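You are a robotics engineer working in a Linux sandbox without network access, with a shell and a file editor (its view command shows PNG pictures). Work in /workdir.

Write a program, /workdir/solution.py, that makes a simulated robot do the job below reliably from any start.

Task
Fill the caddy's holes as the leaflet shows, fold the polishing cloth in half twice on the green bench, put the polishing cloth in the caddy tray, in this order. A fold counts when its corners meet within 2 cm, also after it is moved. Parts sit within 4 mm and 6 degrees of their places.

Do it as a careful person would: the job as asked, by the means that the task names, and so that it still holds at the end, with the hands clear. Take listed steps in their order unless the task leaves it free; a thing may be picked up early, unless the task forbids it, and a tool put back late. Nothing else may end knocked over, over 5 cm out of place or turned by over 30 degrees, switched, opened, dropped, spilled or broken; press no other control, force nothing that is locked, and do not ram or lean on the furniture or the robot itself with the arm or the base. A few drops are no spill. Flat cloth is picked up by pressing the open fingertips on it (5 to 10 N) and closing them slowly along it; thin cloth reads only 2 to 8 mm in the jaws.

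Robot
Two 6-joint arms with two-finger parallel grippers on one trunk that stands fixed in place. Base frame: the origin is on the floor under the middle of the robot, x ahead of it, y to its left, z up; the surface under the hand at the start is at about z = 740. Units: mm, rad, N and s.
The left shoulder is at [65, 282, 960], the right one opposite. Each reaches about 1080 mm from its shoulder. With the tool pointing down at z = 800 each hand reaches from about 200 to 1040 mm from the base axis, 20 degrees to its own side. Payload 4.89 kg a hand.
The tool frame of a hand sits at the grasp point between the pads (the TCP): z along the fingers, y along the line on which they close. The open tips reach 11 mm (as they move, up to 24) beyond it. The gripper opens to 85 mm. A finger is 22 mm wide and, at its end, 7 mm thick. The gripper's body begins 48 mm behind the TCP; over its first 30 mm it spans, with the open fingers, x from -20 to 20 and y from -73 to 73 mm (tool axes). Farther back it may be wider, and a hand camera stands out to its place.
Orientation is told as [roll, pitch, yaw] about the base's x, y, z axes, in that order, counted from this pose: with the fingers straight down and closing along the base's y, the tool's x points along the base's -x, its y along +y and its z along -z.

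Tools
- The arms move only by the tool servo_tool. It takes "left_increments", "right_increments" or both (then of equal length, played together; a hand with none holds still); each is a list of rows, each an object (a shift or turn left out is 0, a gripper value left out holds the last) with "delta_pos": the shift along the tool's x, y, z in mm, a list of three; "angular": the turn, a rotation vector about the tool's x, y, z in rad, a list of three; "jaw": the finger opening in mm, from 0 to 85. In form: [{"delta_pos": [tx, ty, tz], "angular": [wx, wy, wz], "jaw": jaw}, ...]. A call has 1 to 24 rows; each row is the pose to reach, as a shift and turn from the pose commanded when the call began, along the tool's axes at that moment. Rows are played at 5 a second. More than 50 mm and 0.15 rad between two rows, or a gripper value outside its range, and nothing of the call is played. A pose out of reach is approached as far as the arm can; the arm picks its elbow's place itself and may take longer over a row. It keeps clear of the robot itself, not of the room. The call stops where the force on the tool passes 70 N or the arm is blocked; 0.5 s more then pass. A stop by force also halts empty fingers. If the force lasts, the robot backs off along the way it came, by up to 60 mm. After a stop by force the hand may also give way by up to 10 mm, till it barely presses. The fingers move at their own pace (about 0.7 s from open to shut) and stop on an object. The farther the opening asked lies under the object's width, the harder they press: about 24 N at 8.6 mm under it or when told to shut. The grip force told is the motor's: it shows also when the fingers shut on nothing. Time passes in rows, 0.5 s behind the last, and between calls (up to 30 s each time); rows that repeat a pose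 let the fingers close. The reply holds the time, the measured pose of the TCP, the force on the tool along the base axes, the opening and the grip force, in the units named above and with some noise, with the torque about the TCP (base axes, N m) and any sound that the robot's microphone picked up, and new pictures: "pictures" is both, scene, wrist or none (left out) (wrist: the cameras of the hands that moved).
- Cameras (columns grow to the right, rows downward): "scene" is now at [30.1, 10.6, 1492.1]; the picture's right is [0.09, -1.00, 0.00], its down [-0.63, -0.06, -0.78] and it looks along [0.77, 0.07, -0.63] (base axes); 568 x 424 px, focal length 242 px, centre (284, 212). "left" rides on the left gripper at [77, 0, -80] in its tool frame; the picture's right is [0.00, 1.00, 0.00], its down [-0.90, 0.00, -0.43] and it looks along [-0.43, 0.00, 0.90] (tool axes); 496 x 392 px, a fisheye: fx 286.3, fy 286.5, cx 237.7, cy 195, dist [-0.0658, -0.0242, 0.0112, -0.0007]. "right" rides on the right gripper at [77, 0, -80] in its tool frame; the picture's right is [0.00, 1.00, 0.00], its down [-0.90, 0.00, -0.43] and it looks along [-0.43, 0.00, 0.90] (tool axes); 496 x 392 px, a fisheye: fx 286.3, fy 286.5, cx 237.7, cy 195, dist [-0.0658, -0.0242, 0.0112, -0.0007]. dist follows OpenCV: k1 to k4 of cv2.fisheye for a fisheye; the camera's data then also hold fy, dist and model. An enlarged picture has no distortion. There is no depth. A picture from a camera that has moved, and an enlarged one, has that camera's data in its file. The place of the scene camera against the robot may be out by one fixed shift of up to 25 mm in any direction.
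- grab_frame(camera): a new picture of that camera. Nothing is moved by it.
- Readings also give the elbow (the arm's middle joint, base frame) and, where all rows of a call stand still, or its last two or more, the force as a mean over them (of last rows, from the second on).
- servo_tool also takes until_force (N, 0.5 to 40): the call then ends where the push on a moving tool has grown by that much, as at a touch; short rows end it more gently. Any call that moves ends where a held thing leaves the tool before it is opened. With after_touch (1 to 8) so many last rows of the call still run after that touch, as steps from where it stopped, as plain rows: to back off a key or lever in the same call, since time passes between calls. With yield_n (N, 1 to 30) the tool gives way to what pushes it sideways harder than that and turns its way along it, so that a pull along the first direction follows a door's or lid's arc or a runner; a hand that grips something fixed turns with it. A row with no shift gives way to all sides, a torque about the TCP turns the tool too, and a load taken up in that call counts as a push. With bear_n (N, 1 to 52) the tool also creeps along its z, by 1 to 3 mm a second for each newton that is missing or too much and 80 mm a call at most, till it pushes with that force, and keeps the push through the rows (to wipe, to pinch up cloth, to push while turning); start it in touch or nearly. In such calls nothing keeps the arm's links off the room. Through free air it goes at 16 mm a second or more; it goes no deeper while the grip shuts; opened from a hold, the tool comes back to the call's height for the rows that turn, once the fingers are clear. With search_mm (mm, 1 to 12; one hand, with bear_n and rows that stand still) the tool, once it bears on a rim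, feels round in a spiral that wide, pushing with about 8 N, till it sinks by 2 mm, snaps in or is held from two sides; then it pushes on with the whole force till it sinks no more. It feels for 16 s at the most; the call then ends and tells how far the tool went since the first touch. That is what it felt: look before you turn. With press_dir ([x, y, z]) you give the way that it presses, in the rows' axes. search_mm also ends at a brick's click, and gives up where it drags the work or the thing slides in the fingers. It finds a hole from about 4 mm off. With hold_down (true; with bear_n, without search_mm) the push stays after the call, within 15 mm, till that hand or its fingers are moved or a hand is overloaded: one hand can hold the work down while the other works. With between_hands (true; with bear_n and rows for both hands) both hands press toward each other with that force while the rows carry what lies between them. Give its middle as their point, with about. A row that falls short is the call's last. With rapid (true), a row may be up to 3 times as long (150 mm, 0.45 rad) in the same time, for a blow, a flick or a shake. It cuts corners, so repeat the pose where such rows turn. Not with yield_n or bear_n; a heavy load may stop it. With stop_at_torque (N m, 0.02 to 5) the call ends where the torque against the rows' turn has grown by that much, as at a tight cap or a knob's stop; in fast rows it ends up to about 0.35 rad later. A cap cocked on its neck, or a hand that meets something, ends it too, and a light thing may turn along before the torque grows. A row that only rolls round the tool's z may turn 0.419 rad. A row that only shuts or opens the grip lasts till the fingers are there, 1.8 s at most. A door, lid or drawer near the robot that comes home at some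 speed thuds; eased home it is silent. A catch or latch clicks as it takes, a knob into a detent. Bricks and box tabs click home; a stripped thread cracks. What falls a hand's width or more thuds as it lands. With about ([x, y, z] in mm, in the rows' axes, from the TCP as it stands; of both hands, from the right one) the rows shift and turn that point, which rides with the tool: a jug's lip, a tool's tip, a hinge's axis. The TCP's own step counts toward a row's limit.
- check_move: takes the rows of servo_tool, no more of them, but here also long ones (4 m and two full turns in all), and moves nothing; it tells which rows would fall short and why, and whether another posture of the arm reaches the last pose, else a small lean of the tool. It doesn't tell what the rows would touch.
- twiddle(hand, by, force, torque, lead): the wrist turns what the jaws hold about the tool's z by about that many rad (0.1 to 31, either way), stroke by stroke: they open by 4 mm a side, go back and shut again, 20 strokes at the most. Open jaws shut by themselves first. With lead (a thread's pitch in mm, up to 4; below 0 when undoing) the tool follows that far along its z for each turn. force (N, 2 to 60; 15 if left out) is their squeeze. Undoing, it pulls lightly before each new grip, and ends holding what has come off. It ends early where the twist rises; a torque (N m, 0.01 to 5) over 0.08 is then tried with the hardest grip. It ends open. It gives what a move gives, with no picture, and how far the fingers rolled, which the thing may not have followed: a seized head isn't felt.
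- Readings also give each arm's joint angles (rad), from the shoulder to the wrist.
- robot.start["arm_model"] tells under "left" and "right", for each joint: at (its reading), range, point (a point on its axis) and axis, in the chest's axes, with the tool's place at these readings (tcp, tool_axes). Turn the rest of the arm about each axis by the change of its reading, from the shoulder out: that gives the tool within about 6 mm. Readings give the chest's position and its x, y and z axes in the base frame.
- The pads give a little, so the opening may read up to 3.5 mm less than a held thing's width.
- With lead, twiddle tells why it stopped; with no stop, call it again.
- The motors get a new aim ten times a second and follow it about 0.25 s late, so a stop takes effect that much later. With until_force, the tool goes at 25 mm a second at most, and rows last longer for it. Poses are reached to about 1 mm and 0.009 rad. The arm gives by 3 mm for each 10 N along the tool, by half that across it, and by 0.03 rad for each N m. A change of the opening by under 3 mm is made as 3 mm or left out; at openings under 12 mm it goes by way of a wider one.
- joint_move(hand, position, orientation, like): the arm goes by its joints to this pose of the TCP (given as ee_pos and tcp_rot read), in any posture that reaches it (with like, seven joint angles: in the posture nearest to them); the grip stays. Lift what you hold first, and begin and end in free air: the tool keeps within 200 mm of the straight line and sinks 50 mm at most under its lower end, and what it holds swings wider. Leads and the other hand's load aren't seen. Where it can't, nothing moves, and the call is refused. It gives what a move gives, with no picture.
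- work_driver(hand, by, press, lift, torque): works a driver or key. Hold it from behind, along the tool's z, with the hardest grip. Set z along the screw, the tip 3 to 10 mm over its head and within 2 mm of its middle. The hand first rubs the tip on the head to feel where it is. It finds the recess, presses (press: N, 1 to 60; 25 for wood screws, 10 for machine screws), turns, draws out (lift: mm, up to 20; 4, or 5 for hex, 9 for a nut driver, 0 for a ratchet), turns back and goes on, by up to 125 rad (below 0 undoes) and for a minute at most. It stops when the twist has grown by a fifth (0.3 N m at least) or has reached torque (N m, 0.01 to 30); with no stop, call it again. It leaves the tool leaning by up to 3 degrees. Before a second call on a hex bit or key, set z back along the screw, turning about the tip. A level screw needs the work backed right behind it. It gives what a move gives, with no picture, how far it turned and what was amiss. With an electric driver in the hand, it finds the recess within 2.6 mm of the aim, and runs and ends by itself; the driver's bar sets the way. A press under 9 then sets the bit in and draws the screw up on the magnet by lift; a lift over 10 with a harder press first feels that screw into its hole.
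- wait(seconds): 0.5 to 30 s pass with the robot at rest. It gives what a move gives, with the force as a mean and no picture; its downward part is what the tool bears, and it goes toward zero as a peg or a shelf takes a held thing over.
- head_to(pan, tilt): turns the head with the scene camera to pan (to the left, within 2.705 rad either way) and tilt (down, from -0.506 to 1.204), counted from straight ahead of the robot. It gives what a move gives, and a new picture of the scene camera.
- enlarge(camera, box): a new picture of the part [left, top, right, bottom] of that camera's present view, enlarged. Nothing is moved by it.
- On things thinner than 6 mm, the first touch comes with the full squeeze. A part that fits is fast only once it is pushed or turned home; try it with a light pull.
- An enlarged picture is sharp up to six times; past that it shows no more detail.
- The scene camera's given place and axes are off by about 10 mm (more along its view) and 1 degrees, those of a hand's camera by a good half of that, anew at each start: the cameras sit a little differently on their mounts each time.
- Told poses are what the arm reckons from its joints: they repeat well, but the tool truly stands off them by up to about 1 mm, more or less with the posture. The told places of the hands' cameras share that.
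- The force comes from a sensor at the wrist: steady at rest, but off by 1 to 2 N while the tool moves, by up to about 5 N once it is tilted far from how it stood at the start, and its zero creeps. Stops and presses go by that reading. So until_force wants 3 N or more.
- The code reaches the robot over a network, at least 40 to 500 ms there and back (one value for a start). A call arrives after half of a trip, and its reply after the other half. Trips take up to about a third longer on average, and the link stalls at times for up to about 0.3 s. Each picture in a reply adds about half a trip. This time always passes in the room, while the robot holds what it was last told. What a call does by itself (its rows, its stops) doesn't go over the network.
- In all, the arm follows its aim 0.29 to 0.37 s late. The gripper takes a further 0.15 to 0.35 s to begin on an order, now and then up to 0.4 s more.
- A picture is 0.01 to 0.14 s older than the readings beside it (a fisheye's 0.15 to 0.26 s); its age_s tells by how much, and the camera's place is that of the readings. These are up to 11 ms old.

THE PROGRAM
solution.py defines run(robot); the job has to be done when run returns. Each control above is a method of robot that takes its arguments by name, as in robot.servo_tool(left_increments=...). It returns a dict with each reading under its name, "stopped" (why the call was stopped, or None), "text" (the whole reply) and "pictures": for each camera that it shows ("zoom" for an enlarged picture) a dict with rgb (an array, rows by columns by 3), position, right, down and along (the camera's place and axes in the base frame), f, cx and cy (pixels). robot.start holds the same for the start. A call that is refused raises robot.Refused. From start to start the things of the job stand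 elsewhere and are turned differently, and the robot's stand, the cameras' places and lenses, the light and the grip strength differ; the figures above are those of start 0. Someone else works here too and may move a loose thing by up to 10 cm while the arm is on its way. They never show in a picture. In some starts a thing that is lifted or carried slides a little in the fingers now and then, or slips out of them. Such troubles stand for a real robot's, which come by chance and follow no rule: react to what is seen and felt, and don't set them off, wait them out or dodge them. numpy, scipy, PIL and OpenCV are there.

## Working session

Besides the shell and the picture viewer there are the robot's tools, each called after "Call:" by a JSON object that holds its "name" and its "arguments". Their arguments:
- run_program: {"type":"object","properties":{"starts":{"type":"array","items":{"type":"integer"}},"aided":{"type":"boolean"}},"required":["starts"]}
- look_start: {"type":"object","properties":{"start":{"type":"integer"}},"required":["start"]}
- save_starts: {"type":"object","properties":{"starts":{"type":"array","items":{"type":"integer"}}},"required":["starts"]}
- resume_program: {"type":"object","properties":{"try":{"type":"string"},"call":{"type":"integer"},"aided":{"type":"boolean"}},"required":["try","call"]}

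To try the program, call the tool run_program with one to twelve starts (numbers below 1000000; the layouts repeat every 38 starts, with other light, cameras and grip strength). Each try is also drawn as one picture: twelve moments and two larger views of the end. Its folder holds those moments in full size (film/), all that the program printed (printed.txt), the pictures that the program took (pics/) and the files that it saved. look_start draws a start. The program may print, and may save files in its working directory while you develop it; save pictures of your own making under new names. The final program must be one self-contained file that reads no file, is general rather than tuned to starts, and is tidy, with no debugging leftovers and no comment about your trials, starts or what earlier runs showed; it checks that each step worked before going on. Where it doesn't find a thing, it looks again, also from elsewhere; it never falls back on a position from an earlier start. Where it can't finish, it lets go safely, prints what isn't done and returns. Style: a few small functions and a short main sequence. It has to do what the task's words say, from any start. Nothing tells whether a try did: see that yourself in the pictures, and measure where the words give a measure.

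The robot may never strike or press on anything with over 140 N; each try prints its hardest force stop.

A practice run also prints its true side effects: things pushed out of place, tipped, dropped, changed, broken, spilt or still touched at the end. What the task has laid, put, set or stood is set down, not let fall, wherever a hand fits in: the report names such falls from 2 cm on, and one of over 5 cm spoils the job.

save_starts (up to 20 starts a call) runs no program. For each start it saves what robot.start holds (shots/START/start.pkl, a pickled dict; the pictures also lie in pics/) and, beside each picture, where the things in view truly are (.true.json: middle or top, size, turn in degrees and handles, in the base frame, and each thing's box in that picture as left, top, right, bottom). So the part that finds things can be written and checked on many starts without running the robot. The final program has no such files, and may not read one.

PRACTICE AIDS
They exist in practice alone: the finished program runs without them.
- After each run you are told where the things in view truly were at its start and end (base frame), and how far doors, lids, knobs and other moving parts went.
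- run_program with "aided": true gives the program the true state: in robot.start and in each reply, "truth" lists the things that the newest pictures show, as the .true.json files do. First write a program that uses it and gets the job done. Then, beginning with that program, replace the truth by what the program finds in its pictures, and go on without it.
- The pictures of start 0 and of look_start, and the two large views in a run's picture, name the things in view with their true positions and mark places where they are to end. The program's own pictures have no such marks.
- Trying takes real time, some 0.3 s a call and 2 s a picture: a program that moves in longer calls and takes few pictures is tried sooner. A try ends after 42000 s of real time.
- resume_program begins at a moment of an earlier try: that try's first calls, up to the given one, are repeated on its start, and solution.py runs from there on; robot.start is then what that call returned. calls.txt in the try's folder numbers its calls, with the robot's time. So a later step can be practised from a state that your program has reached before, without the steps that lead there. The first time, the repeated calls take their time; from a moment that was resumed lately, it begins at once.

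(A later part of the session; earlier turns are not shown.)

```bash
cd /workdir; cat src/a_head.py src/b_models.py src/c_view.py
```

```text
"""Packs the polishing kit: four parts go into the caddy's holes, then the cloth is spread,
folded twice and laid in the tray. Lengths are in mm, angles in rad, in the base frame."""
import contextlib
import itertools
from collections import namedtuple

import cv2
import numpy as np
from scipy.ndimage import gaussian_filter1d
from scipy.optimize import least_squares
from scipy.spatial.transform import Rotation

BENCH = 740.0
HANDS = ("left", "right")
SIDE = {"left": 1, "right": -1}
UP = np.array([0.0, 0.0, 1.0])
norm = np.linalg.norm


class Trouble(Exception):
    """A step did not work."""


# ---------------------------------------------------------------- geometry

class Pose(namedtuple("Pose", "p R")):
    """A position and a rotation matrix."""

    def at(self, points):
        return np.asarray(points, float) @ self.R.T + self.p

    def local(self, points):
        return (points - self.p) @ self.R

    def shifted(self, by):
        return Pose(self.p + by, self.R)


def joined(outer, inner):
    return Pose(outer.at(inner.p), outer.R @ inner.R)


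def relative(outer, pose):
    return Pose(outer.local(pose.p), outer.R.T @ pose.R)


def turn(angle, axis=UP):
    return Rotation.from_rotvec(angle * np.asarray(axis, float)).as_matrix()


def xyz(point, z=0.0):
    return np.array([point[0], point[1], z], float)


def unit(v):
    return v / (norm(v, axis=-1, keepdims=True) + 1e-9)


def heading(v):
    return np.arctan2(v[1], v[0])


def wrap(angle):
    return (angle + np.pi) % (2 * np.pi) - np.pi


def tool(point, yaw=0.0, pitch=0.0):
    """A hand's pose. With no yaw and pitch the fingers point down and close along y."""
    return Pose(np.array(point, float), turn(yaw) @ turn(np.pi + pitch, (0, 1, 0)))


# ---------------------------------------------------------------- what the things look like
# A shape is a list of convex pieces, each with its colour; its origin is the middle of its foot.

GREEN, WOOD = (70, 110, 85), (205, 175, 140)


def ring(radius, z, x=0.0, y=0.0):
    a = np.linspace(0, 2 * np.pi, 48, endpoint=False)
    return np.c_[x + radius * np.cos(a), y + radius * np.sin(a), np.full(len(a), z)]


def oblong(length, width, z, x=0.0, y=0.0):
    return np.array([[x + i * length / 2, y + j * width / 2, z]
                     for i, j in ((-1, -1), (1, -1), (1, 1), (-1, 1))])


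def lathe(*bands):
    """A round shape from bands (lower z, its radius, upper z, its radius, colour)."""
    return [(np.r_[ring(r0, z0), ring(r1, z1)], colour) for z0, r0, z1, r1, colour in bands]


def caddy_shape():
    """The outer box, the tray's floor, the rims, the rack and the rack's four holes."""
    shade = (120, 95, 68)
    pieces = [(np.r_[oblong(220, 303, 0), oblong(220, 303, RIM)], shade),
              (oblong(204, 209, FLOOR, y=TRAY[1]), (175, 155, 115)),
              (oblong(220, 8, RIM, y=-147.5), WOOD), (oblong(220, 86, RIM, y=RACK), WOOD)]
    pieces += [(oblong(8, 303, RIM, x), WOOD) for x in (-106, 106)]
    pieces += [(ring(radius, RIM, x, RACK), shade) for radius, x in ((23, -79), (15, -31), (28, 24))]
    return pieces + [(oblong(38, 72, RIM, 83, RACK), shade)]


def block_shape():
    """The cork block, and its faces, of which the upper one shows lighter."""
    corners = np.r_[oblong(36, 70, 0), oblong(36, 70, 45)]
    faces = [corners[axis == end] for axis in corners.T for end in set(axis)]
    return [(corners, (135, 90, 52))] + [(face, (195, 140, 88)) for face in faces]


RIM, FLOOR, RACK, TRAY = 28.0, 6.0, 108.5, (0.0, -39.0, 6.0)

# period: the turn after which a thing looks the same again (0 if it is round); width: between
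# the jaws; grip: the height at which it is held; hole: its place along the caddy's rack.
Thing = namedtuple("Thing", "name period width grip hole shape")
CADDY = Thing("caddy", 2 * np.pi, None, None, None, caddy_shape())
PARTS = (  # in the leaflet's order
    Thing("shellac bottle", 0, 44, 76, -79, lathe(
        (0, 22, 28, 22, (50, 75, 45)), (28, 22, 67.5, 22, (200, 195, 175)),
        (67.5, 22, 75, 22, (85, 50, 22)), (75, 22, 90, 10, (100, 55, 20)),
        (100.5, 12.5, 116, 12.5, (35, 35, 38)))),
    Thing("oil dropper", 0, 28, 62, -31, lathe(
        (0, 14, 61.5, 14, (180, 185, 185)), (61.5, 14, 72, 8, (190, 195, 195)),
        (71.5, 8.5, 83.5, 8.5, (150, 35, 35)), (83.5, 3.5, 102, 2, (140, 28, 28)))),
    Thing("beeswax jar", 0, 56, 50, 24, lathe(
        (0, 27, 11.5, 27, (140, 150, 140)), (11.5, 27, 41.5, 27, (28, 65, 45)),
        (41.5, 28, 52.5, 28, (100, 85, 25)), (52.5, 28, 54, 26.5, (165, 125, 35)))),
    Thing("cork block", np.pi, 70, 43, 83, block_shape()),
)


# ---------------------------------------------------------------- pictures

class View:
    """A picture and its camera, whose pose is corrected by a shift and a turn of its mount."""

    def __init__(self, picture, mount=np.zeros(6)):
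        self.picture, self.rgb = picture, picture["rgb"]
        told = np.array([picture["right"], picture["down"], picture["along"]])
        self.eye = picture["position"] + mount[:3] @ told
        self.axes = turn(1.0, mount[3:]) @ told

    def pixels(self, points):
        x, y, z = np.moveaxis((points - self.eye) @ self.axes.T, -1, 0)
        lens = self.picture
        if lens.get("model") == "fisheye":
            r = np.hypot(x, y) + 1e-9
            angle = np.arctan2(r, z)
            scale = angle * np.polyval([*lens["dist"][::-1], 1], angle ** 2) / r
        else:
            scale = 1 / np.maximum(z, 1.0)
        return np.stack([lens["cx"] + lens["f"] * x * scale,
                         lens["cy"] + lens.get("fy", lens["f"]) * y * scale], -1)

    def plan(self, centre, cells, cell, image=None):
        """The picture cast onto the level plane around centre; rows run along x, columns along y."""
        image = self.rgb if image is None else image
        coarser = cell * self.picture["f"] / norm(centre - self.eye)
        if coarser > 1.3:
            image = cv2.GaussianBlur(image, None, 0.4 * coarser)
        x, y = np.mgrid[-cells:cells + 1, -cells:cells + 1] * cell
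        where = self.pixels(centre + np.dstack([x, y, 0 * x])).astype(np.float32)
        return cv2.remap(image, where, None, cv2.INTER_LINEAR)

    def cast(self, points, z):
        """Where the lines of sight through the points meet the level z."""
        rays = points - self.eye
        return self.eye + rays * (z - self.eye[2]) / np.minimum(rays[..., 2:], -1.0)


def draw(view, shape, pose, centre, cell, ground):
    """What View.plan would show around centre if the shape stood at this pose."""
    pieces = [(pose.at(points), colour) for points, colour in shape]
    solids = [(points, colour) for points, colour in pieces if np.ptp(points[:, 2]) > 1 and len(points) > 4]
    base = solids[0][0][:, 2].min()
    tops = [(points, colour) for points, colour in pieces if np.ptp(points[:, 2]) < 1 and points[0, 2] > base + 1]
    if (view.eye - centre) @ pose.R[:, 2] < 0:
        solids.reverse()
    pieces = [(view.cast(points, centre[2]) - centre, colour) for points, colour in solids + tops]
    cells = int(min(max(np.abs(points).max() for points, _ in pieces) / cell, 400)) + 6
    size = 2 * cells + 1
    image = np.full((3 * size, 3 * size, 3), ground, np.uint8)
    for points, colour in pieces:
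        corners = np.round(((points[:, 1::-1] / cell + cells) * 3 + 1) * 16).astype(np.int32)
        cv2.fillConvexPoly(image, cv2.convexHull(corners), colour, shift=4)
    return cv2.resize(image, (size, size), interpolation=cv2.INTER_AREA)


def edges(image):
    """Colour gradients, about 1 long at any clear edge whatever the light."""
    level = cv2.GaussianBlur(np.log(image.astype(np.float32) + 15), None, 1.0)
    level -= 0.6 * level.mean(2, keepdims=True)
    slopes = [cv2.Sobel(level, -1, i, 1 - i, scale=0.125) for i in (0, 1)]
    size = np.sqrt((slopes[0] ** 2 + slopes[1] ** 2).sum(2, keepdims=True) + 0.04 ** 2)
    return [slope / size for slope in slopes]


def summit(before, best, after):
    """The offset of a parabola's top from the middle one of three values."""
    return np.clip(0.5 * (after - before) / max(2 * best - before - after, 1e-6), -1, 1)


def foot(shape, pose):
    """How high a shape's lowest point is over the bench."""
    return min(pose.at(points)[:, 2].min() for points, _ in shape) - BENCH


def match(view, shape, pose, reach, cell, ground=None):
    """Slides the shape by up to reach to where its edges fit best: (fit from 0 to 1, pose)."""
    ground = ground or (WOOD if foot(shape, pose) > 2 else GREEN)
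    centre = pose.at(np.mean([points.mean(0) for points, _ in shape], 0) * UP)
    model = edges(draw(view, shape, pose, centre, cell, ground))
    steps = int(reach / cell) + 1
    seen = edges(view.plan(centre, len(model[0]) // 2 + steps, cell))
    shown = view.plan(centre, len(model[0]) // 2, cell, np.ones(view.rgb.shape[:2], np.float32))
    weight = np.square(model).sum((0, 3))
    fit = sum(cv2.matchTemplate(a, b, cv2.TM_CCORR) for a, b in zip(seen, model))
    fit /= max((weight * shown).sum(), 0.6 * weight.sum())
    i, j = np.add(np.unravel_index(fit[1:-1, 1:-1].argmax(), (2 * steps - 1,) * 2), 1)
    best = np.array([i + summit(*fit[i - 1:i + 2, j]), j + summit(*fit[i, j - 1:j + 2])])
    return float(fit[i, j]), pose.shifted(xyz((best - steps) * cell))


def best_fit(fits):
    return max(fits, key=lambda fit: fit[0])


def spun(pose, angle, axis=UP, pivot=(0, 0, 0)):
    """The pose turned about one of its own points."""
    R = turn(angle, axis) @ pose.R
    return Pose(pose.at(pivot) - R @ pivot, R)


STANDING = Pose(np.zeros(3), np.eye(3))


def upright(pose):
    return pose.R[2, 2] > 0.99


def refine(view, thing, pose, cells):
    """Fits place and turn on ever finer grids: (fit, pose)."""
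    points = np.vstack([points for points, _ in thing.shape])
    middle = (0, 0, points[:, 2].max() / 2)
    for cell in cells:
        if thing.period or not upright(pose):
            step = 1.5 * cell / norm(points - middle, axis=1).max()
            fits = [match(view, thing.shape, spun(pose, k * step, UP, middle), 4 * cell, cell)
                    for k in range(-2, 3)]
            k = 1 + int(np.argmax([fit for fit, _ in fits[1:-1]]))
            rest = summit(*[fit for fit, _ in fits[k - 1:k + 2]])
            pose = spun(fits[k][1], rest * step, UP, middle)
        fit, pose = match(view, thing.shape, pose, 4 * cell, cell)
    return fit, pose


def placings(thing, spot, stances, step):
    """The different poses, this many degrees apart, that a thing can take on a spot."""
    return [joined(Pose(spot, turn(yaw)), stance) for stance in stances
            for yaw in np.arange(0, (thing.period if upright(stance) else 2 * np.pi) + 1e-6, np.radians(step))]


def search(view, thing, centre, reach, stances=(STANDING,)):
    """The best fit of a thing that rests within reach of centre: (fit, pose)."""
    cell, tile, step = (7, 300, 6) if thing is CADDY else (3, 130, 15)
    count = round(reach / tile)
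    fits = [match(view, thing.shape, pose, tile / 2 + cell, cell)
            for i, j in itertools.product(range(-count, count + 1), repeat=2)
            for pose in placings(thing, xyz(centre, BENCH) + (i * tile, j * tile, 0), stances, step)]
    fits.sort(key=lambda fit: -fit[0])
    return best_fit(refine(view, thing, pose, (cell, cell / 2)) for _, pose in fits[:6])
```

```bash
cd /workdir; cat src/e_rig.py src/d_calib.py src/y_main.py src/x_base.py src/z_light.py; cat lg.sh
```

```text
# ---------------------------------------------------------------- the arms

def arm_plane(hand, pose):
    """The heading of the plane in which the arm lies, how far the arm is stretched (at most 817)
    and the way from the wrist to the joint before it."""
    wrist = pose.at((0, 0, -242)) - (60, 420 * SIDE[hand], 960)
    azimuth = heading(wrist) + SIDE[hand] * np.arcsin(134 / max(norm(wrist[:2]), 134))
    lateral = turn(azimuth)[:, 1]
    link = -100 * unit(np.cross(pose.R[:, 2], lateral))
    return azimuth, norm(wrist + link + 134 * SIDE[hand] * lateral), link


def angles(hand, pose):
    """Roll, pitch and yaw of a hand; the yaw is the one that the wrist gets to without winding up."""
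    roll, pitch, yaw = Rotation.from_matrix(pose.R @ tool(UP).R.T).as_euler("xyz")
    azimuth = arm_plane(hand, pose)[0]
    return np.array([roll, pitch, azimuth + wrap(yaw - azimuth)])


def orientation(roll_pitch_yaw):
    return Rotation.from_euler("xyz", roll_pitch_yaw).as_matrix() @ tool(UP).R


def twist(hand, pose):
    """How far the wrist is turned from its middle."""
    return abs(wrap(heading(-pose.R[:, 0]) - arm_plane(hand, pose)[0]))


def cramped(hand, pose):
    """Whether the wrist is so near to its shoulder that the arm would meet the trunk."""
    return norm(pose.at((0, 0, -242))[:2] - (60, 420 * SIDE[hand])) < 295


def reaches(hand, pose):
    return arm_plane(hand, pose)[1] < 803 and twist(hand, pose) < 2.7 and not cramped(hand, pose)


def leaned(hand, pose):
    """The pose, leant about the fingertips as little as the arm's reach requires."""
    axis = turn(arm_plane(hand, pose)[0])[:, 1] * (1 if cramped(hand, pose) else -1)
    for lean in np.arange(0, 0.9, 0.03):
        leant = spun(pose, lean, axis, (0, 0, tips(0))).shifted(11 * np.sin(lean) * UP)
        if arm_plane(hand, leant)[1] < 803 and not cramped(hand, leant):
            break
    return leant


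def tips(jaw):
    """How far the fingertips reach beyond the TCP."""
    return 24 - 13 * (jaw / 85) ** 3


def body(hand, pose, jaw):
    """A hand with its camera and wrist, taken as a few balls: (centres, radii)."""
    end = tips(jaw)
    balls = np.array([(0, 0, -242, 56), (0, 0, -242, 54), (0, 0, -170, 45), (0, 0, -115, 42), (0, 0, -72, 24),
                      (86, 0, -98, 34)]
                     + [(x, side * y, z, r) for side in (-1, 1) for x, y, z, r in (
                         (-6, jaw / 2 + 4, end - 5, 5), (6, jaw / 2 + 4, end - 5, 5),
                         (0, jaw / 2 + 9, end - 25, 12), (0, jaw / 2 + 16, end - 50, 18), (0, 48, -66, 22))])
    centres = pose.at(balls[:, :3])
    centres[0] += arm_plane(hand, pose)[2]
    return centres, balls[:, 3]


def clearance(hand, pose, jaw, points):
    """The least gap between a hand and the points."""
    centres, radii = body(hand, pose, jaw)
    return (norm(centres[:, None] - points, axis=2).min(1) - radii).min()


def apart(poses, jaw):
    """The least gap between the two hands or, as seen from above, between a wrist and the other arm."""
    (a, radii), (b, _) = (body(hand, poses[hand], jaw) for hand in HANDS)
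    arms = np.r_[np.linspace(a[1], (65, 282, 0), 16) - b[1], np.linspace(b[1], (65, -282, 0), 16) - a[1]]
    return min((norm(a[:, None] - b, axis=2) - radii - radii[:, None]).min(), norm(arms[:, :2], axis=1).min() - 110)


def steps(routes, step):
    """The hands' poses at short, common steps along their routes."""
    stops = np.array([[np.r_[pose.p, angles(hand, pose)] for pose in route]
                      for hand, route in routes.items()]).swapaxes(0, 1)
    path = []
    for a, b in zip(stops, stops[1:]):
        count = max(norm((b - a)[:, :3], axis=1).max() / step, np.abs(b - a)[:, 3:].sum(1).max() / 0.14)
        path += list(np.linspace(a, b, int(count) + 2)[1:])
    return [{hand: Pose(q[:3], orientation(q[3:])) for hand, q in zip(routes, stop)} for stop in path]


def row(base, pose, jaw):
    change = relative(base, pose)
    return {"delta_pos": change.p.tolist(), "angular": Rotation.from_matrix(change.R).as_rotvec().tolist(),
            **({} if jaw is None else {"jaw": float(jaw)})}


class Rig:
    """The robot, with its latest readings."""

    def __init__(self, robot):
        self.robot, self.now = robot, dict(robot.start)
        self.mounts = {hand: np.zeros(6) for hand in HANDS}
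        self.grips = {}

    def call(self, control, **arguments):
        try:
            reply = getattr(self.robot, control)(**arguments)
        except self.robot.Refused as refusal:
            raise Trouble(f"the robot refused: {refusal}") from refusal
        self.now.update(reply)
        return reply

    def pose(self, hand):
        return Pose(np.array(self.now[hand + "_ee_pos"], float), orientation(self.now[hand + "_tcp_rot"]))

    def poses(self):
        return {hand: self.pose(hand) for hand in HANDS}

    def width(self, hand):
        return self.now[hand + "_grip_width"]

    def wrench(self, hand):
        return np.array([self.now[hand + "_wrist_force"], self.now[hand + "_moment"]]) * [[1], [1000]]

    def holds(self, hand):
        """Whether the jaws press on a thing or are kept ajar by cloth."""
        return self.width(hand) > 0.2 and (self.width(hand) < 9 or self.now[hand + "_gripper_force"] > 5)

    def rows(self, rows, **options):
        return self.call("servo_tool", **{hand + "_increments": rows[hand] for hand in rows}, **options)

    def jaws(self, hands, openings, **options):
        self.rows({hand: [{"jaw": float(w)} for w in openings] for hand in hands}, **options)

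    def can_move(self, routes):
        rows = {hand + "_increments": [row(self.pose(hand), pose, None) for pose in routes[hand]] for hand in routes}
        return "fall short" not in self.call("check_move", **rows)["text"]

    def move(self, routes, step=45, jaw=None, **options):
        """Takes the hands in step through their lists of poses. Tells whether a touch ended the move."""
        loaded = [hand for hand in routes if jaw is None and self.holds(hand)]
        bases = self.poses()
        path = steps({hand: [bases[hand], *route] for hand, route in routes.items()}, step)
        while path:
            leg = path[:24]
            rows = {hand: [row(bases[hand], stop[hand], jaw) for stop in leg] for hand in routes}
            stopped = self.rows(rows, **options)["stopped"]
            if not stopped:
                bases, path = leg[-1], path[24:]
            elif "left the tool" in stopped and all(map(self.holds, loaded)):  # loose cloth has slid off a finger
                bases = self.poses()
                done = np.argmin([sum(norm(stop[hand].p - bases[hand].p) for hand in routes) for stop in leg])
                rest = path[done + 1:] or path[-1:]
                path = steps({hand: [bases[hand]] + [stop[hand] for stop in rest] for hand in routes}, step)
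            elif "until_force" in options:
                return True
            else:
                raise Trouble(stopped)
        return False

    def rise(self, hands, by, step=30):
        self.move({hand: [self.pose(hand).shifted(by * UP)] for hand in hands}, step)

    def views(self, hands):
        """Pictures from these hands' cameras, taken once they are at rest."""
        pictures = self.rows({hand: [{}] for hand in hands}, pictures="wrist")["pictures"]
        return [View(pictures[hand], self.mounts[hand]) for hand in hands]

    def view(self, hand):
        return self.views([hand])[0]


def parked(hand):
    return tool((540, 520 * SIDE[hand], 1120))


def approach(rig, poses, jaw=85):
    """Brings open hands down to these poses from above; a hand that has none gets out of the way."""
    routes = {hand: [parked(hand)] * 2 for hand in HANDS}
    for hand, pose in poses.items():
        here = rig.pose(hand).p
        above = pose.shifted(0.25 * (here - pose.p))
        routes[hand] = [Pose(xyz(above.p, max(above.p[2], BENCH + 190)), pose.R), pose]
    rig.move(routes, jaw=jaw)


# ---------------------------------------------------------------- the hand cameras' mounts

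def landmarks(view):
    """Small marks on and near the bench: their places, lines of sight and descriptors."""
    centre, cells, cell = view.cast(view.eye + 600 * view.axes[2] - 350 * UP, BENCH), 410, 0.8
    clear = np.zeros(view.rgb.shape[:2], np.uint8)  # of the lens's rim and of the fingers
    clear[8:235, 40:-50] = clear[235:360, 175:325] = 1
    gray = cv2.cvtColor(view.plan(centre, cells, cell), cv2.COLOR_RGB2GRAY)
    sift = cv2.SIFT_create(nfeatures=1500, contrastThreshold=0.008, enable_precise_upscale=True)
    found = {k.pt: k.size for k in sift.detect(gray, view.plan(centre, cells, cell, clear))}
    marks, looks = sift.compute(gray, [cv2.KeyPoint(*at, size, 0) for at, size in found.items() if size < 14])
    places = np.array([centre + xyz((np.array(k.pt[::-1]) - cells) * cell) for k in marks])
    return places, unit((places - view.eye) @ view.axes.T), looks


def same_marks(a, b):
    """The lines of sight of those landmarks that two pictures share."""
    unlike = (a[2] ** 2).sum(1)[:, None] + (b[2] ** 2).sum(1) - 2 * a[2] @ b[2].T
    unlike[norm(a[0][:, None] - b[0], axis=2) > 40] = 1e9
    partner = unlike.argmin(1)
    first, second = np.partition(unlike, 1, axis=1)[:, :2].T
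    sure = (first < 0.55 * second) & (first < 250 ** 2)
    sure &= unlike.argmin(0)[partner] == np.arange(len(partner))
    return zip(a[1][sure], b[1][partner[sure]])


def fit_mounts(shots):
    """The mounts that make the shots (hand, picture) agree, and how many marks then do."""
    marks = [landmarks(View(picture)) for _, picture in shots]
    pairs = [(i, j, *rays) for i, j in itertools.combinations(range(len(shots)), 2)
             for rays in same_marks(marks[i], marks[j])]
    i, j, rays_i, rays_j = map(np.array, zip(*pairs))

    def gaps(mounts):
        """How far the two sights of each mark pass each other, and their parallax at the bench."""
        views = [View(picture, mounts.reshape(2, 6)[HANDS.index(hand)]) for hand, picture in shots]
        eyes, axes = np.array([v.eye for v in views]), np.array([v.axes for v in views])
        a, b = np.einsum("ni,nij->nj", rays_i, axes[i]), np.einsum("ni,nij->nj", rays_j, axes[j])
        gap = (eyes[i] + a * (BENCH - eyes[i, 2:]) / a[:, 2:]
               - eyes[j] - b * (BENCH - eyes[j, 2:]) / b[:, 2:])
        across = unit(np.cross(a, eyes[j] - eyes[i]) * (1, 1, 0))
        return (gap * across).sum(1), np.cross(gap, across)[:, 2]

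    usual, mounts = np.tile([5, 5, 5, 0.01, 0.01, 0.01], 2), np.zeros(12)
    for scale, flat in ((4, 0), (1.5, 0), (0.6, 1)):
        def misfit(m):
            return np.r_[(np.array(gaps(m)).T * (1, flat)).ravel(), 0.3 * m / usual]
        mounts = least_squares(misfit, mounts, loss="cauchy", f_scale=scale, x_scale=usual).x
    return dict(zip(HANDS, mounts.reshape(2, 6))), int((np.abs(gaps(mounts)[0]) < 1).sum())


def calibrate(rig):
    """Finds how the hand cameras really sit, from views of the bench out of several poses."""
    for aside in (0, 50):
        shots = []
        for x, y, z, yaw, pitch in ((720, 230, 1130, 0, 0), (740, 260, 960, 1.4, 0), (780, 230, 940, 0, 0.35),
                                    (740, 200, 960, -1.4, 0), (640, 230, 930, 0, -0.35)):
            rig.move({hand: [tool((x - aside, side * (y + aside), z), side * yaw, pitch)]
                      for hand, side in SIDE.items()}, jaw=85)
            shots += [(hand, view.picture) for hand, view in zip(HANDS, rig.views(HANDS))]
        rig.mounts, agreeing = fit_mounts(shots)
        if agreeing > 300:
            return
    raise Trouble("the hand cameras' pictures do not agree")


# ---------------------------------------------------------------- the job

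def check_parts(rig, known):
    scene = survey(rig, known, PARTS)
    for part in PARTS:
        if not is_seated(scene, part):
            raise Trouble(f"the {part.name} has left its hole")


def run(robot):
    rig, known = Rig(robot), {}
    undone = "filling the caddy, folding the cloth and putting it in the tray"
    try:
        calibrate(rig)
        fill_caddy(rig, known)
        undone = "folding the cloth and putting it in the tray"
        pack_cloth(rig, known)
        undone = "filling the caddy"
        check_parts(rig, known)
    except Exception as trouble:
        LOG('CRASH' if not isinstance(trouble,Trouble) else 'END',_tb.format_exc())
        print(f"Not done: {undone} ({trouble})")
        with contextlib.suppress(Trouble):
            withdraw(rig)
    with contextlib.suppress(Trouble):
        rig.move(aside(rig))
def own():
    return np.array(TRUTH['polishing cloth']['own_corners'],float)
def inward(C,k):
    return unit((unit(C[(k+1)%4]-C[k])+unit(C[k-1]-C[k]))*(1,1,0))
def hz(rig,h,P,half):
    c=rig.view(h);P=np.array(P,float);u,v=c.pixels(P);r=half*c.picture['f']/norm(P-c.eye)
    im=rig.call('enlarge',camera=h,box=[int(max(0,u-r*1.33)),int(max(0,v-r)),int(min(496,u+r*1.33)),int(min(392,v+r))])['pictures']['zoom']['rgb']
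    cv2.imwrite(f'my_{rig.robot.n:04d}h.jpg',im[...,::-1])
def hv(rig,hs=HANDS):
    for h,v in zip(hs,rig.views(hs)): cv2.imwrite(f'my_{rig.robot.n:04d}{h[0]}.jpg',v.rgb[110:380,60:420,::-1])
def tr(f,*a,**k):
    try: return f(*a,**k)
    except Trouble as t: LOG('TROUBLE',t)
def mounts(rig,run):
    rig.mounts=_pickle.load(open(f'/workdir/runs/{run}/mounts.pkl','rb'))
def resumed(robot,run):
    rig=Rig(robot);rig.call('wait',seconds=0.5);mounts(rig,run)
    a,b=_pickle.load(open(f'/workdir/runs/{run}/site.pkl','rb'))
    return rig,Site(a[0]-9*(run<"039"),*a[1:]),Pose(*b)
def knowing(caddy):
    return {CADDY.name:caddy,**{p.name:hole(p,caddy) for p in PARTS}}
def tipzoom(rig,h):
    im=rig.call('enlarge',camera=h,box=[158,150,318,270])['pictures']['zoom']['rgb']
    cv2.imwrite(f'my_{rig.robot.n:04d}h.jpg',im[...,::-1])
def scrape(rig,hand,point,inward,depth=22,opening=40,tilt=0.0,bear=7,pics=False):
    s=min((1,-1),key=lambda s:twist(hand,tool(point,heading(inward)-s*np.pi/2)))
    pose=tool(xyz(point+(depth-opening/2)*inward,BENCH+6+tips(opening)),heading(inward)-s*np.pi/2)
    pose=spun(pose,tilt,np.cross(inward,UP),(0,0,tips(opening)))
    rig.move({hand:[pose.shifted(30*UP)]},20,jaw=opening)
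    rig.move({hand:[pose]},5,until_force=6)
    rig.rows({hand:[{}]*5},bear_n=bear)
    for ws in ([np.arange(opening-4,11,-4.),[8,4,0,0,0,0]] if pics else [list(np.arange(opening-4,3,-4.))+[0]*4]):
        w0=rig.width(hand)
        rig.rows({hand:[{'jaw':float(w),'delta_pos':((w0-w)/2*inward@pose.R).tolist()} for w in ws]},bear_n=bear)
        if pics: tipzoom(rig,hand)
def ZOOM(*a): pass
def TIPS(*a): pass
#!/bin/bash
# lg.sh run_start from to : compact log
awk -v a=$2 -v b=$3 '/^  #/{n=substr($1,2)+0} n>=a&&n<=b' /workdir/runs/$1/log.txt | grep -v -e 'TRUE [^p]' -e 'TRUE polishing caddy' -e enlar -e grab_ -e "'pictures'" -e ENTER -e EXIT | sed -E 's/      TRUE polishing cloth/   T/; s/servo t=[0-9.]+\/[0-9]+ //; s/([0-9]{2,})\.[0-9]+/\1/g; s/, /,/g; s/np.float64//g; /until|bear/!s/ F\[[^]]*\]//g; s/\[ *-?[01] +-?[01] +(-?[0-9]+)\]/a\1/g; s/ g[0-9]+//g; s/\]\] .*/]]/; s/\],\[/ | /g; s/\[\[|\]\]//g' | cut -c1-170 | uniq
```

```bash
cd /workdir; sed -n 1,340p src/g_cloth.py
```

```text
# ---------------------------------------------------------------- seeing the cloth

CLOTH = 297.0  # its side
ATTEMPTS = 8
ROUNDS = 18
HEM = 20  # an edge is held this far from its corner
SPLAY = 0.12  # of two hands side by side, to keep their wrists apart

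# hems: where the left hand and the right would hold the corner's edges, with x into the cloth;
# flat: if the corner is dog-eared, the corner as it would lie without that
Corner = namedtuple("Corner", "p inward doubt hems flat", defaults=(0, None, None))
Sheet = namedtuple("Sheet", "outline corners cover")  # cover: the share of the whole cloth's area
Site = namedtuple("Site", "front right points")  # the free part of the bench, and the caddy


def largest(mask):
    """The largest connected part of a mask."""
    count, labels, stats, _ = cv2.connectedComponentsWithStats(mask)
    if count < 2:
        raise Trouble("there is nothing to be seen")
    return labels == 1 + stats[1:, cv2.CC_STAT_AREA].argmax()


def margins(points):
    """How far work on the cloth keeps from these points of the caddy and its parts."""
    return np.where(points[:, 2] > BENCH + 70, 110, 50)


def find_site(scene):
    """The bench's front edge, and how near to the caddy a hand may work."""
    top = largest(tidy(scene.bare | scene.cloth, 7))
    front = np.median([MAP_POINTS[column.argmax(), 0, 0] for column in top.T if column.sum() > 60])
    points = obstacles(scene._replace(cloth=0 * scene.cloth))
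    return Site(front - 4, max((points[:, 1] + margins(points)).max(), -90), points)


def corner_at(outline, i, doubt):
    def around(*steps):
        return outline.take(np.add(i, steps), 0, mode="wrap")

    hems = {}
    for hand, side in SIDE.items():
        before, spot, after = around(side * HEM - 16, side * HEM, side * HEM + 16)
        hems[hand] = Pose(spot, turn(heading(after - before) + np.pi / 2))
    a, b, c, d = around(-80, -35, 35, 80)
    u, v, flat = unit(b - a), unit(c - d), None
    if doubt >= 40 and np.cross(u, v)[2] < -0.93:
        meeting = b + u * np.cross(c - b, v)[2] / np.cross(u, v)[2] - 2 * (u + v)
        flat = Corner(meeting, -unit(u + v)) if norm(meeting - outline[i]) < 24 else None
    return Corner(outline[i], unit(np.cross(UP, (around(20, 35) - around(-20, -35)).sum(0))), doubt, hems, flat)


def corners_of(outline):
    """The pointed places of an outline. The less one is like a flat corner of the cloth, the more doubt."""
    def angle(span):
        a, b = (np.roll(outline, k, 0) - outline for k in (span, -span))
        return np.degrees(np.arctan2(np.cross(b, a)[:, 2], (a * b).sum(1))) % 360

    near, middle, far = angle(10), angle(25), angle(45)
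    corners = []
    for i in np.argsort(near + middle):
        if middle[i] < 145 and all(norm(outline[i] - other.p) > 30 for other in corners):
            doubt = (max(near[i] - 104, 0) + max(middle[i] - 98, 0) + 0.5 * max(far[i] - 96, 0)
                     + 0.3 * max(85 - middle[i], 0))
            corners.append(corner_at(outline, i, doubt))
    return corners


def sheet_in(view, centre, site):
    """The cloth as this picture shows it over the bench around centre."""
    cells = 330
    on_green = (centre[0] + np.arange(-cells, cells + 1)[:, None] > site.front + 5) & (centre[2] < BENCH + FLOOR)
    yellow = colours(view.plan(centre, cells, 1.0), np.where(on_green, 0.2, 0.4))[1]
    contours = cv2.findContours(tidy(yellow, 3), cv2.RETR_EXTERNAL, cv2.CHAIN_APPROX_NONE)[0]
    contour = max(contours, key=cv2.contourArea, default=None)
    if contour is None or cv2.contourArea(contour) < 2000:
        raise Trouble("the cloth is not to be seen")
    points = gaussian_filter1d(contour[:, 0, ::-1] - float(cells), 1.5, axis=0, mode="wrap")
    arc = np.r_[0, np.cumsum(norm(np.diff(points, axis=0), axis=1))]
    outline = centre + np.stack([np.interp(np.arange(arc[-1]), arc, c) for c in (*points.T, 0 * arc)], 1)
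    return Sheet(outline, corners_of(outline), cv2.contourArea(contour) / CLOTH ** 2)


def lookout(hand, target):
    """A pose from which the hand's camera sees all round the target, as squarely as the arm allows."""
    yaw = arm_plane(hand, tool(target))[0]
    for tilt in np.arange(0, 0.9, 0.05):
        pose = tool(target, yaw, 0.2 - tilt)
        pose = Pose(pose.at((26, 0, -430)), pose.R)
        if reaches(hand, pose):
            break
    return pose


def see_cloth(rig, site, hand, centre, ground=BENCH):
    """Looks down on the cloth, and again from elsewhere unless it lies around centre."""
    for _ in range(3):
        centre = xyz(centre, ground + 2)
        rig.move({**aside(rig), hand: [lookout(hand, centre)]})
        sheet = sheet_in(rig.view(hand), centre, site)
        SHEET(rig, sheet)
        before, centre = centre, (sheet.outline.min(0) + sheet.outline.max(0)) / 2
        if norm(centre - before) < 100:
            break
    return sheet


def corner_near(sheet, point, within):
    near = [corner for corner in sheet.corners if norm((corner.p - point)[:2]) < within]
    CLOSE(point, near)
    if not near:
        raise Trouble("a corner of the cloth is not where it should be")
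    return min(near, key=lambda corner: corner.doubt + norm(corner.p - point))


def corner_in(view, site, point, within):
    return corner_near(sheet_in(view, xyz(point, BENCH + 2), site), point, within)


def see_folded(rig, site, hand, frame, length, filled=0.92):
    """Checks that the cloth fills a neat oblong, half of its side along the frame's x and this share of it
    along y. Gives the sheet, and the frame at the oblong's corner."""
    sheet = see_cloth(rig, site, hand, frame.at((CLOTH / 4, length * CLOTH / 2, 0)), frame.p[2])
    angle = np.radians(cv2.minAreaRect(sheet.outline[:, :2].astype(np.float32))[2])
    R = frame.R @ turn(wrap(4 * (angle - heading(frame.R[:, 0]))) / 4)
    sides = np.ptp(sheet.outline @ R, axis=0)[:2] / CLOTH
    LOG('OBLONG',*sides,sheet.cover,sheet.cover/sides.prod(),*(sides*CLOTH))
    if np.abs(sides - (0.5, length) - 0.012).max() > 0.028 or sheet.cover < filled * sides.prod():
        raise Trouble("the cloth does not lie neatly folded")
    return sheet, Pose(xyz(R @ (sheet.outline @ R).min(0), frame.p[2]), R)


def flattened(edge):
    return {hand: corner.flat or corner for hand, corner in edge.items()}


def chord(edge):
    return norm(edge["left"].p - edge["right"].p)


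def is_neat(edge, width, within, doubt):
    """Whether an edge lies at its full width, between two flat corners."""
    LOG('NEAT',chord(edge),*[c.doubt for c in edge.values()])
    return abs(chord(edge) - width) < within and max(corner.doubt for corner in edge.values()) < doubt


def edge_in(views, site, frame, width, within):
    """The two corners, by hand, of the flat edge that lies along the frame's y."""
    edge = flattened({hand: corner_in(view, site, frame.at((0, SIDE[hand] * width / 2, 0)), within)
                      for hand, view in zip(HANDS, views)})
    LOG('FREE',*[frame.local(c.p) for c in edge.values()])
    if not is_neat(edge, width, 22, 60):
        raise Trouble("the cloth's edge does not lie flat")
    return edge


def frame_of(edge):
    left, right = edge["left"].p, edge["right"].p
    return Pose(xyz((left + right) / 2, BENCH), turn(heading(left - right) - np.pi / 2))


def corner_of(frame):
    return Corner(frame.p, unit(frame.R @ (1, 1, 0)))


# ---------------------------------------------------------------- taking hold of the cloth

# drift: how far the hand moves along its y for each mm by which the jaws close
Pinch = namedtuple("Pinch", "pose opening drift")
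TIP = np.array([0, 0, tips(0)])
BITE = np.array([-5, 0, 3])  # from the bench's edge to the fingertips that clamp what juts out


def holders(rig):
    return [hand for hand in HANDS if rig.holds(hand)]


def aside(rig):
    """Routes that take the empty hands out of the way."""
    return {hand: [parked(hand)] for hand in HANDS if hand not in holders(rig)}


def behind(corner, inset, height=3):
    """The pose of a hand over a corner's bisector, closing across it."""
    return tool(xyz(corner.p + inset * corner.inward, BENCH + height) + TIP, heading(corner.inward))


def tip_pinch(hand, corner, deeper=0):
    """Takes just the tip, and so a single corner even from a heap."""
    return Pinch(behind(corner, 4 + deeper), 44, 0)


def hem_pinch(hand, corner, deeper=0):
    """Rucks up the edge beside a corner against the inner finger, which stands still.
    Held so, the cloth hangs flat and can be turned over."""
    hem = corner.hems[hand]
    yaw = heading(hem.R[:, 0]) - SIDE[hand] * np.pi / 2
    return Pinch(tool(hem.at((21 + deeper, 0, 1)) + TIP, yaw), 30, SIDE[hand] / 2)


def can_pinch(site, hand, pinch):
    return (reaches(hand, pinch.pose.shifted(20 * UP)) and pinch.pose.p[0] > site.front + 24
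            and clearance(hand, pinch.pose, pinch.opening, site.points) > 4)


def hover(rig, routes, step=45, jaw=None):
    """Takes hands through two poses each, while any other empty hand gets out of the way."""
    rig.move({**{hand: route * 2 for hand, route in aside(rig).items()}, **routes}, step, jaw)


def close_look(rig, hand, corner):
    """A picture from right over a corner."""
    hover(rig, {hand: [leaned(hand, behind(corner, 45, height)) for height in (170, 85)]})
    return rig.view(hand)


def pinched(rig, hand, pinch):
    """Presses the open fingertips on the cloth and closes them slowly. Tells whether they hold it."""
    pose, opening, drift = pinch
    rig.move({hand: [leaned(hand, pose.shifted(30 * UP))]}, 20, jaw=opening)
    rig.move({hand: [pose]}, 5, until_force=6)
    for _ in range(5):
        width = rig.width(hand)
        closing = [{"jaw": float(jaw), "delta_pos": [0, drift * (width - jaw), 0]}
                   for jaw in [*np.arange(width - 4, 2, -4), 0, 0, 0, 0]]
        if not rig.rows({hand: [{}] * 4 + closing}, bear_n=7)["stopped"]:
            break
    rig.rows({hand: [{"delta_pos": [0, 0, -5]}] * 2})
    if not rig.holds(hand):
        rig.jaws([hand], [30, 30])
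    return rig.holds(hand)


def pinch_up(rig, site, hand, corner, style):
    """Pinches a corner; deeper, if that misses. Gives the corner as it showed from close by."""
    for deeper in (0, 6, 12):
        with contextlib.suppress(Trouble):  # a corner that stands up may not show as one from here
            corner = corner_in(close_look(rig, hand, corner), site, corner.p, 30)
        if pinched(rig, hand, style(hand, corner, deeper)):
            return corner
    raise Trouble("the fingers have missed the cloth")


def slide(rig, frame, goal, spots):
    """Presses open fingertips on these spots of the cloth's frame, and turns and slides the frame to the goal."""
    yaw = -heading(goal.R[:, 0] @ frame.R) / 2

    def over(*heights):
        return {hand: [leaned(hand, tool(xyz(frame.at(spot), BENCH + z + tips(60)), yaw)) for z in heights]
                for hand, spot in spots.items()}

    hover(rig, over(130, 25), 35, 60)
    rig.move(over(0), 3, until_force=4)
    rig.rows({hand: [{}] * 8 for hand in spots}, bear_n=5)
    goal = Pose(xyz(goal.p, frame.p[2]), goal.R)
    rig.move({hand: [joined(goal, relative(frame, rig.pose(hand)))] for hand in spots}, 7, bear_n=5)
    rig.rise(spots, 110)


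def slide_edge_out(rig, site, frame, width, overhang):
    """Slides the cloth till the edge along the frame's y juts out over the bench's front.
    Gives that edge, as if it did not droop, and the front."""
    aparts = {hand: side * (width / 2 - 55) for hand, side in SIDE.items()} if width == CLOTH else {"left": 0}
    hover(rig, {hand: [tool(frame.at((55, y, z)) + TIP) for z in (170, 110)] for hand, y in aparts.items()}, jaw=60)
    edge = edge_in(rig.views(aparts) * 2, site, frame, width, 30)
    goal = Pose(np.array([site.front - overhang, site.right + 185, BENCH]), np.eye(3))
    slide(rig, frame_of(edge), goal, {hand: (55, y, 0) for hand, y in aparts.items()})
    edge = {hand: Pose(goal.at((0, side * chord(edge) / 2, 2)), goal.R) for hand, side in SIDE.items()}
    fronts = []
    for corner, view in zip(edge.values(), rig.views(aparts) * 2):
        fronts.append(front_in(view, site, corner.p[1]))
        if corner_in(view, site, corner.at((6, 0, 0)), 22).p[0] > fronts[-1] - 3.5:
            raise Trouble("a corner of the cloth has been stubbed")
    LOG('JUT',site.front,*fronts)
    return edge, np.mean(fronts)


def slide_out(rig, site, frame, length, goal, within):
    """Turns and slides the folded cloth till its frame is at the goal. Gives that frame."""
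    for _ in range(4):
        sheet, frame = see_folded(rig, site, "left", frame, length)
        if (np.abs([*(goal.p - frame.p)[:2], heading(goal.R[:, 0] @ frame.R)]) < (within, 20, 0.15)).all():
            return frame
        slide(rig, frame, goal, {"left": frame.local(sheet.outline.mean(0))})
        frame = goal
    raise Trouble("the cloth does not slide to the bench's edge")


def front_in(view, site, y):
    """The bench's front edge as a picture from close by shows it."""
    bare = tidy(colours(view.plan(np.array([site.front, y, BENCH]), 120, 1.0))[0], 5)[108:132]
    return site.front - 12 + np.median([column.argmax() for column in bare.T if column[-1]] or [12])


def slanted(hand, tip, angle, tilt):
    """A hand's pose with the fingers closing along the heading angle, and tilted to point that way."""
    R = turn(angle) @ turn(-tilt, (0, 1, 0)) @ tool(UP, -SIDE[hand] * np.pi / 2, -SPLAY).R
    return Pose(tip - R @ TIP, R)


def scooping(hand, tip, tilt, jaw=70):
    """The pose of a hand that points at the bench, with the tip of its lower finger here."""
    R = slanted(hand, tip, 0, tilt).R
    return Pose(tip + R @ (0, SIDE[hand] * jaw / 2, -tips(jaw)), R)


def scoop(hand, brink, jut, run, tilt):
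    """The way on which the lower finger gets under the jutting edge, lifts it and runs along it to the corner.
    The flatter the finger, the less it tends to double a curled corner under."""
    way = [(-jut - 9, -40, 130), (-jut - 9, run, -28), (-3.5, run, -28), (-4, run, -16), (-6, run, -10),
           (-7, run, -3), (-5, run, 3), (-5, 0, 3)]
    tilts = [0.5] + [tilt] * 7  # while they turn, tilted hands would meet
    return [scooping(hand, brink + (x, -SIDE[hand] * y, z), tilt) for (x, y, z), tilt in zip(way, tilts)]


def clamp(rig, corners, brinks, run=0, bend=0):
    """Takes corners, or stacks of them, by their faces at these points of the bench's edge. A thick stack is first
    bent up as it will be when it is laid down, or else its layers would then shift on each other."""
    for tilt in np.arange(1.3, 0.45, -0.1):
        tilts = {"left": tilt, "right": min(tilt + 0.6, 1.4)}  # the left arm is the more cramped
        routes = {hand: scoop(hand, brink, brink[0] - corners[hand].p[0], run, tilts[hand])
                  for hand, brink in brinks.items()}
        if rig.can_move({hand: routes[hand] + [scooping(hand, brink + BITE - 4, tilts[hand], 0)]
                         for hand, brink in brinks.items()}):
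            break
    LOG('TILT',tilt)
    rig.move({hand: route[:1] for hand, route in routes.items()}, 35, jaw=70)
    for hand, route in routes.items():
        rig.move({hand: route[1:2]}, 35, jaw=70)
        rig.move({hand: route[2:]}, 4, jaw=70)
        TIPS(rig, hand)
    closing = [(jaw, np.interp(jaw, (20, 70), (bend, 0))) for jaw in np.linspace(70, 0, 21)]
    rig.rows({hand: [row(rig.pose(hand), scooping(hand, brink + BITE, tilts[hand] - by, jaw), max(jaw - 3.5, 0))
                     for jaw, by in closing] for hand, brink in brinks.items()})
    rig.jaws(corners, [0] * 3)
    [TIPS(rig, hand) for hand in corners]
    for hand, corner in corners.items():
        if not rig.holds(hand):
            raise Trouble("the fingers have missed the cloth")
        rig.grips[hand] = relative(scooping(hand, brinks[hand] + BITE, 0.9, 0), corner)  # as it is to be laid down
```

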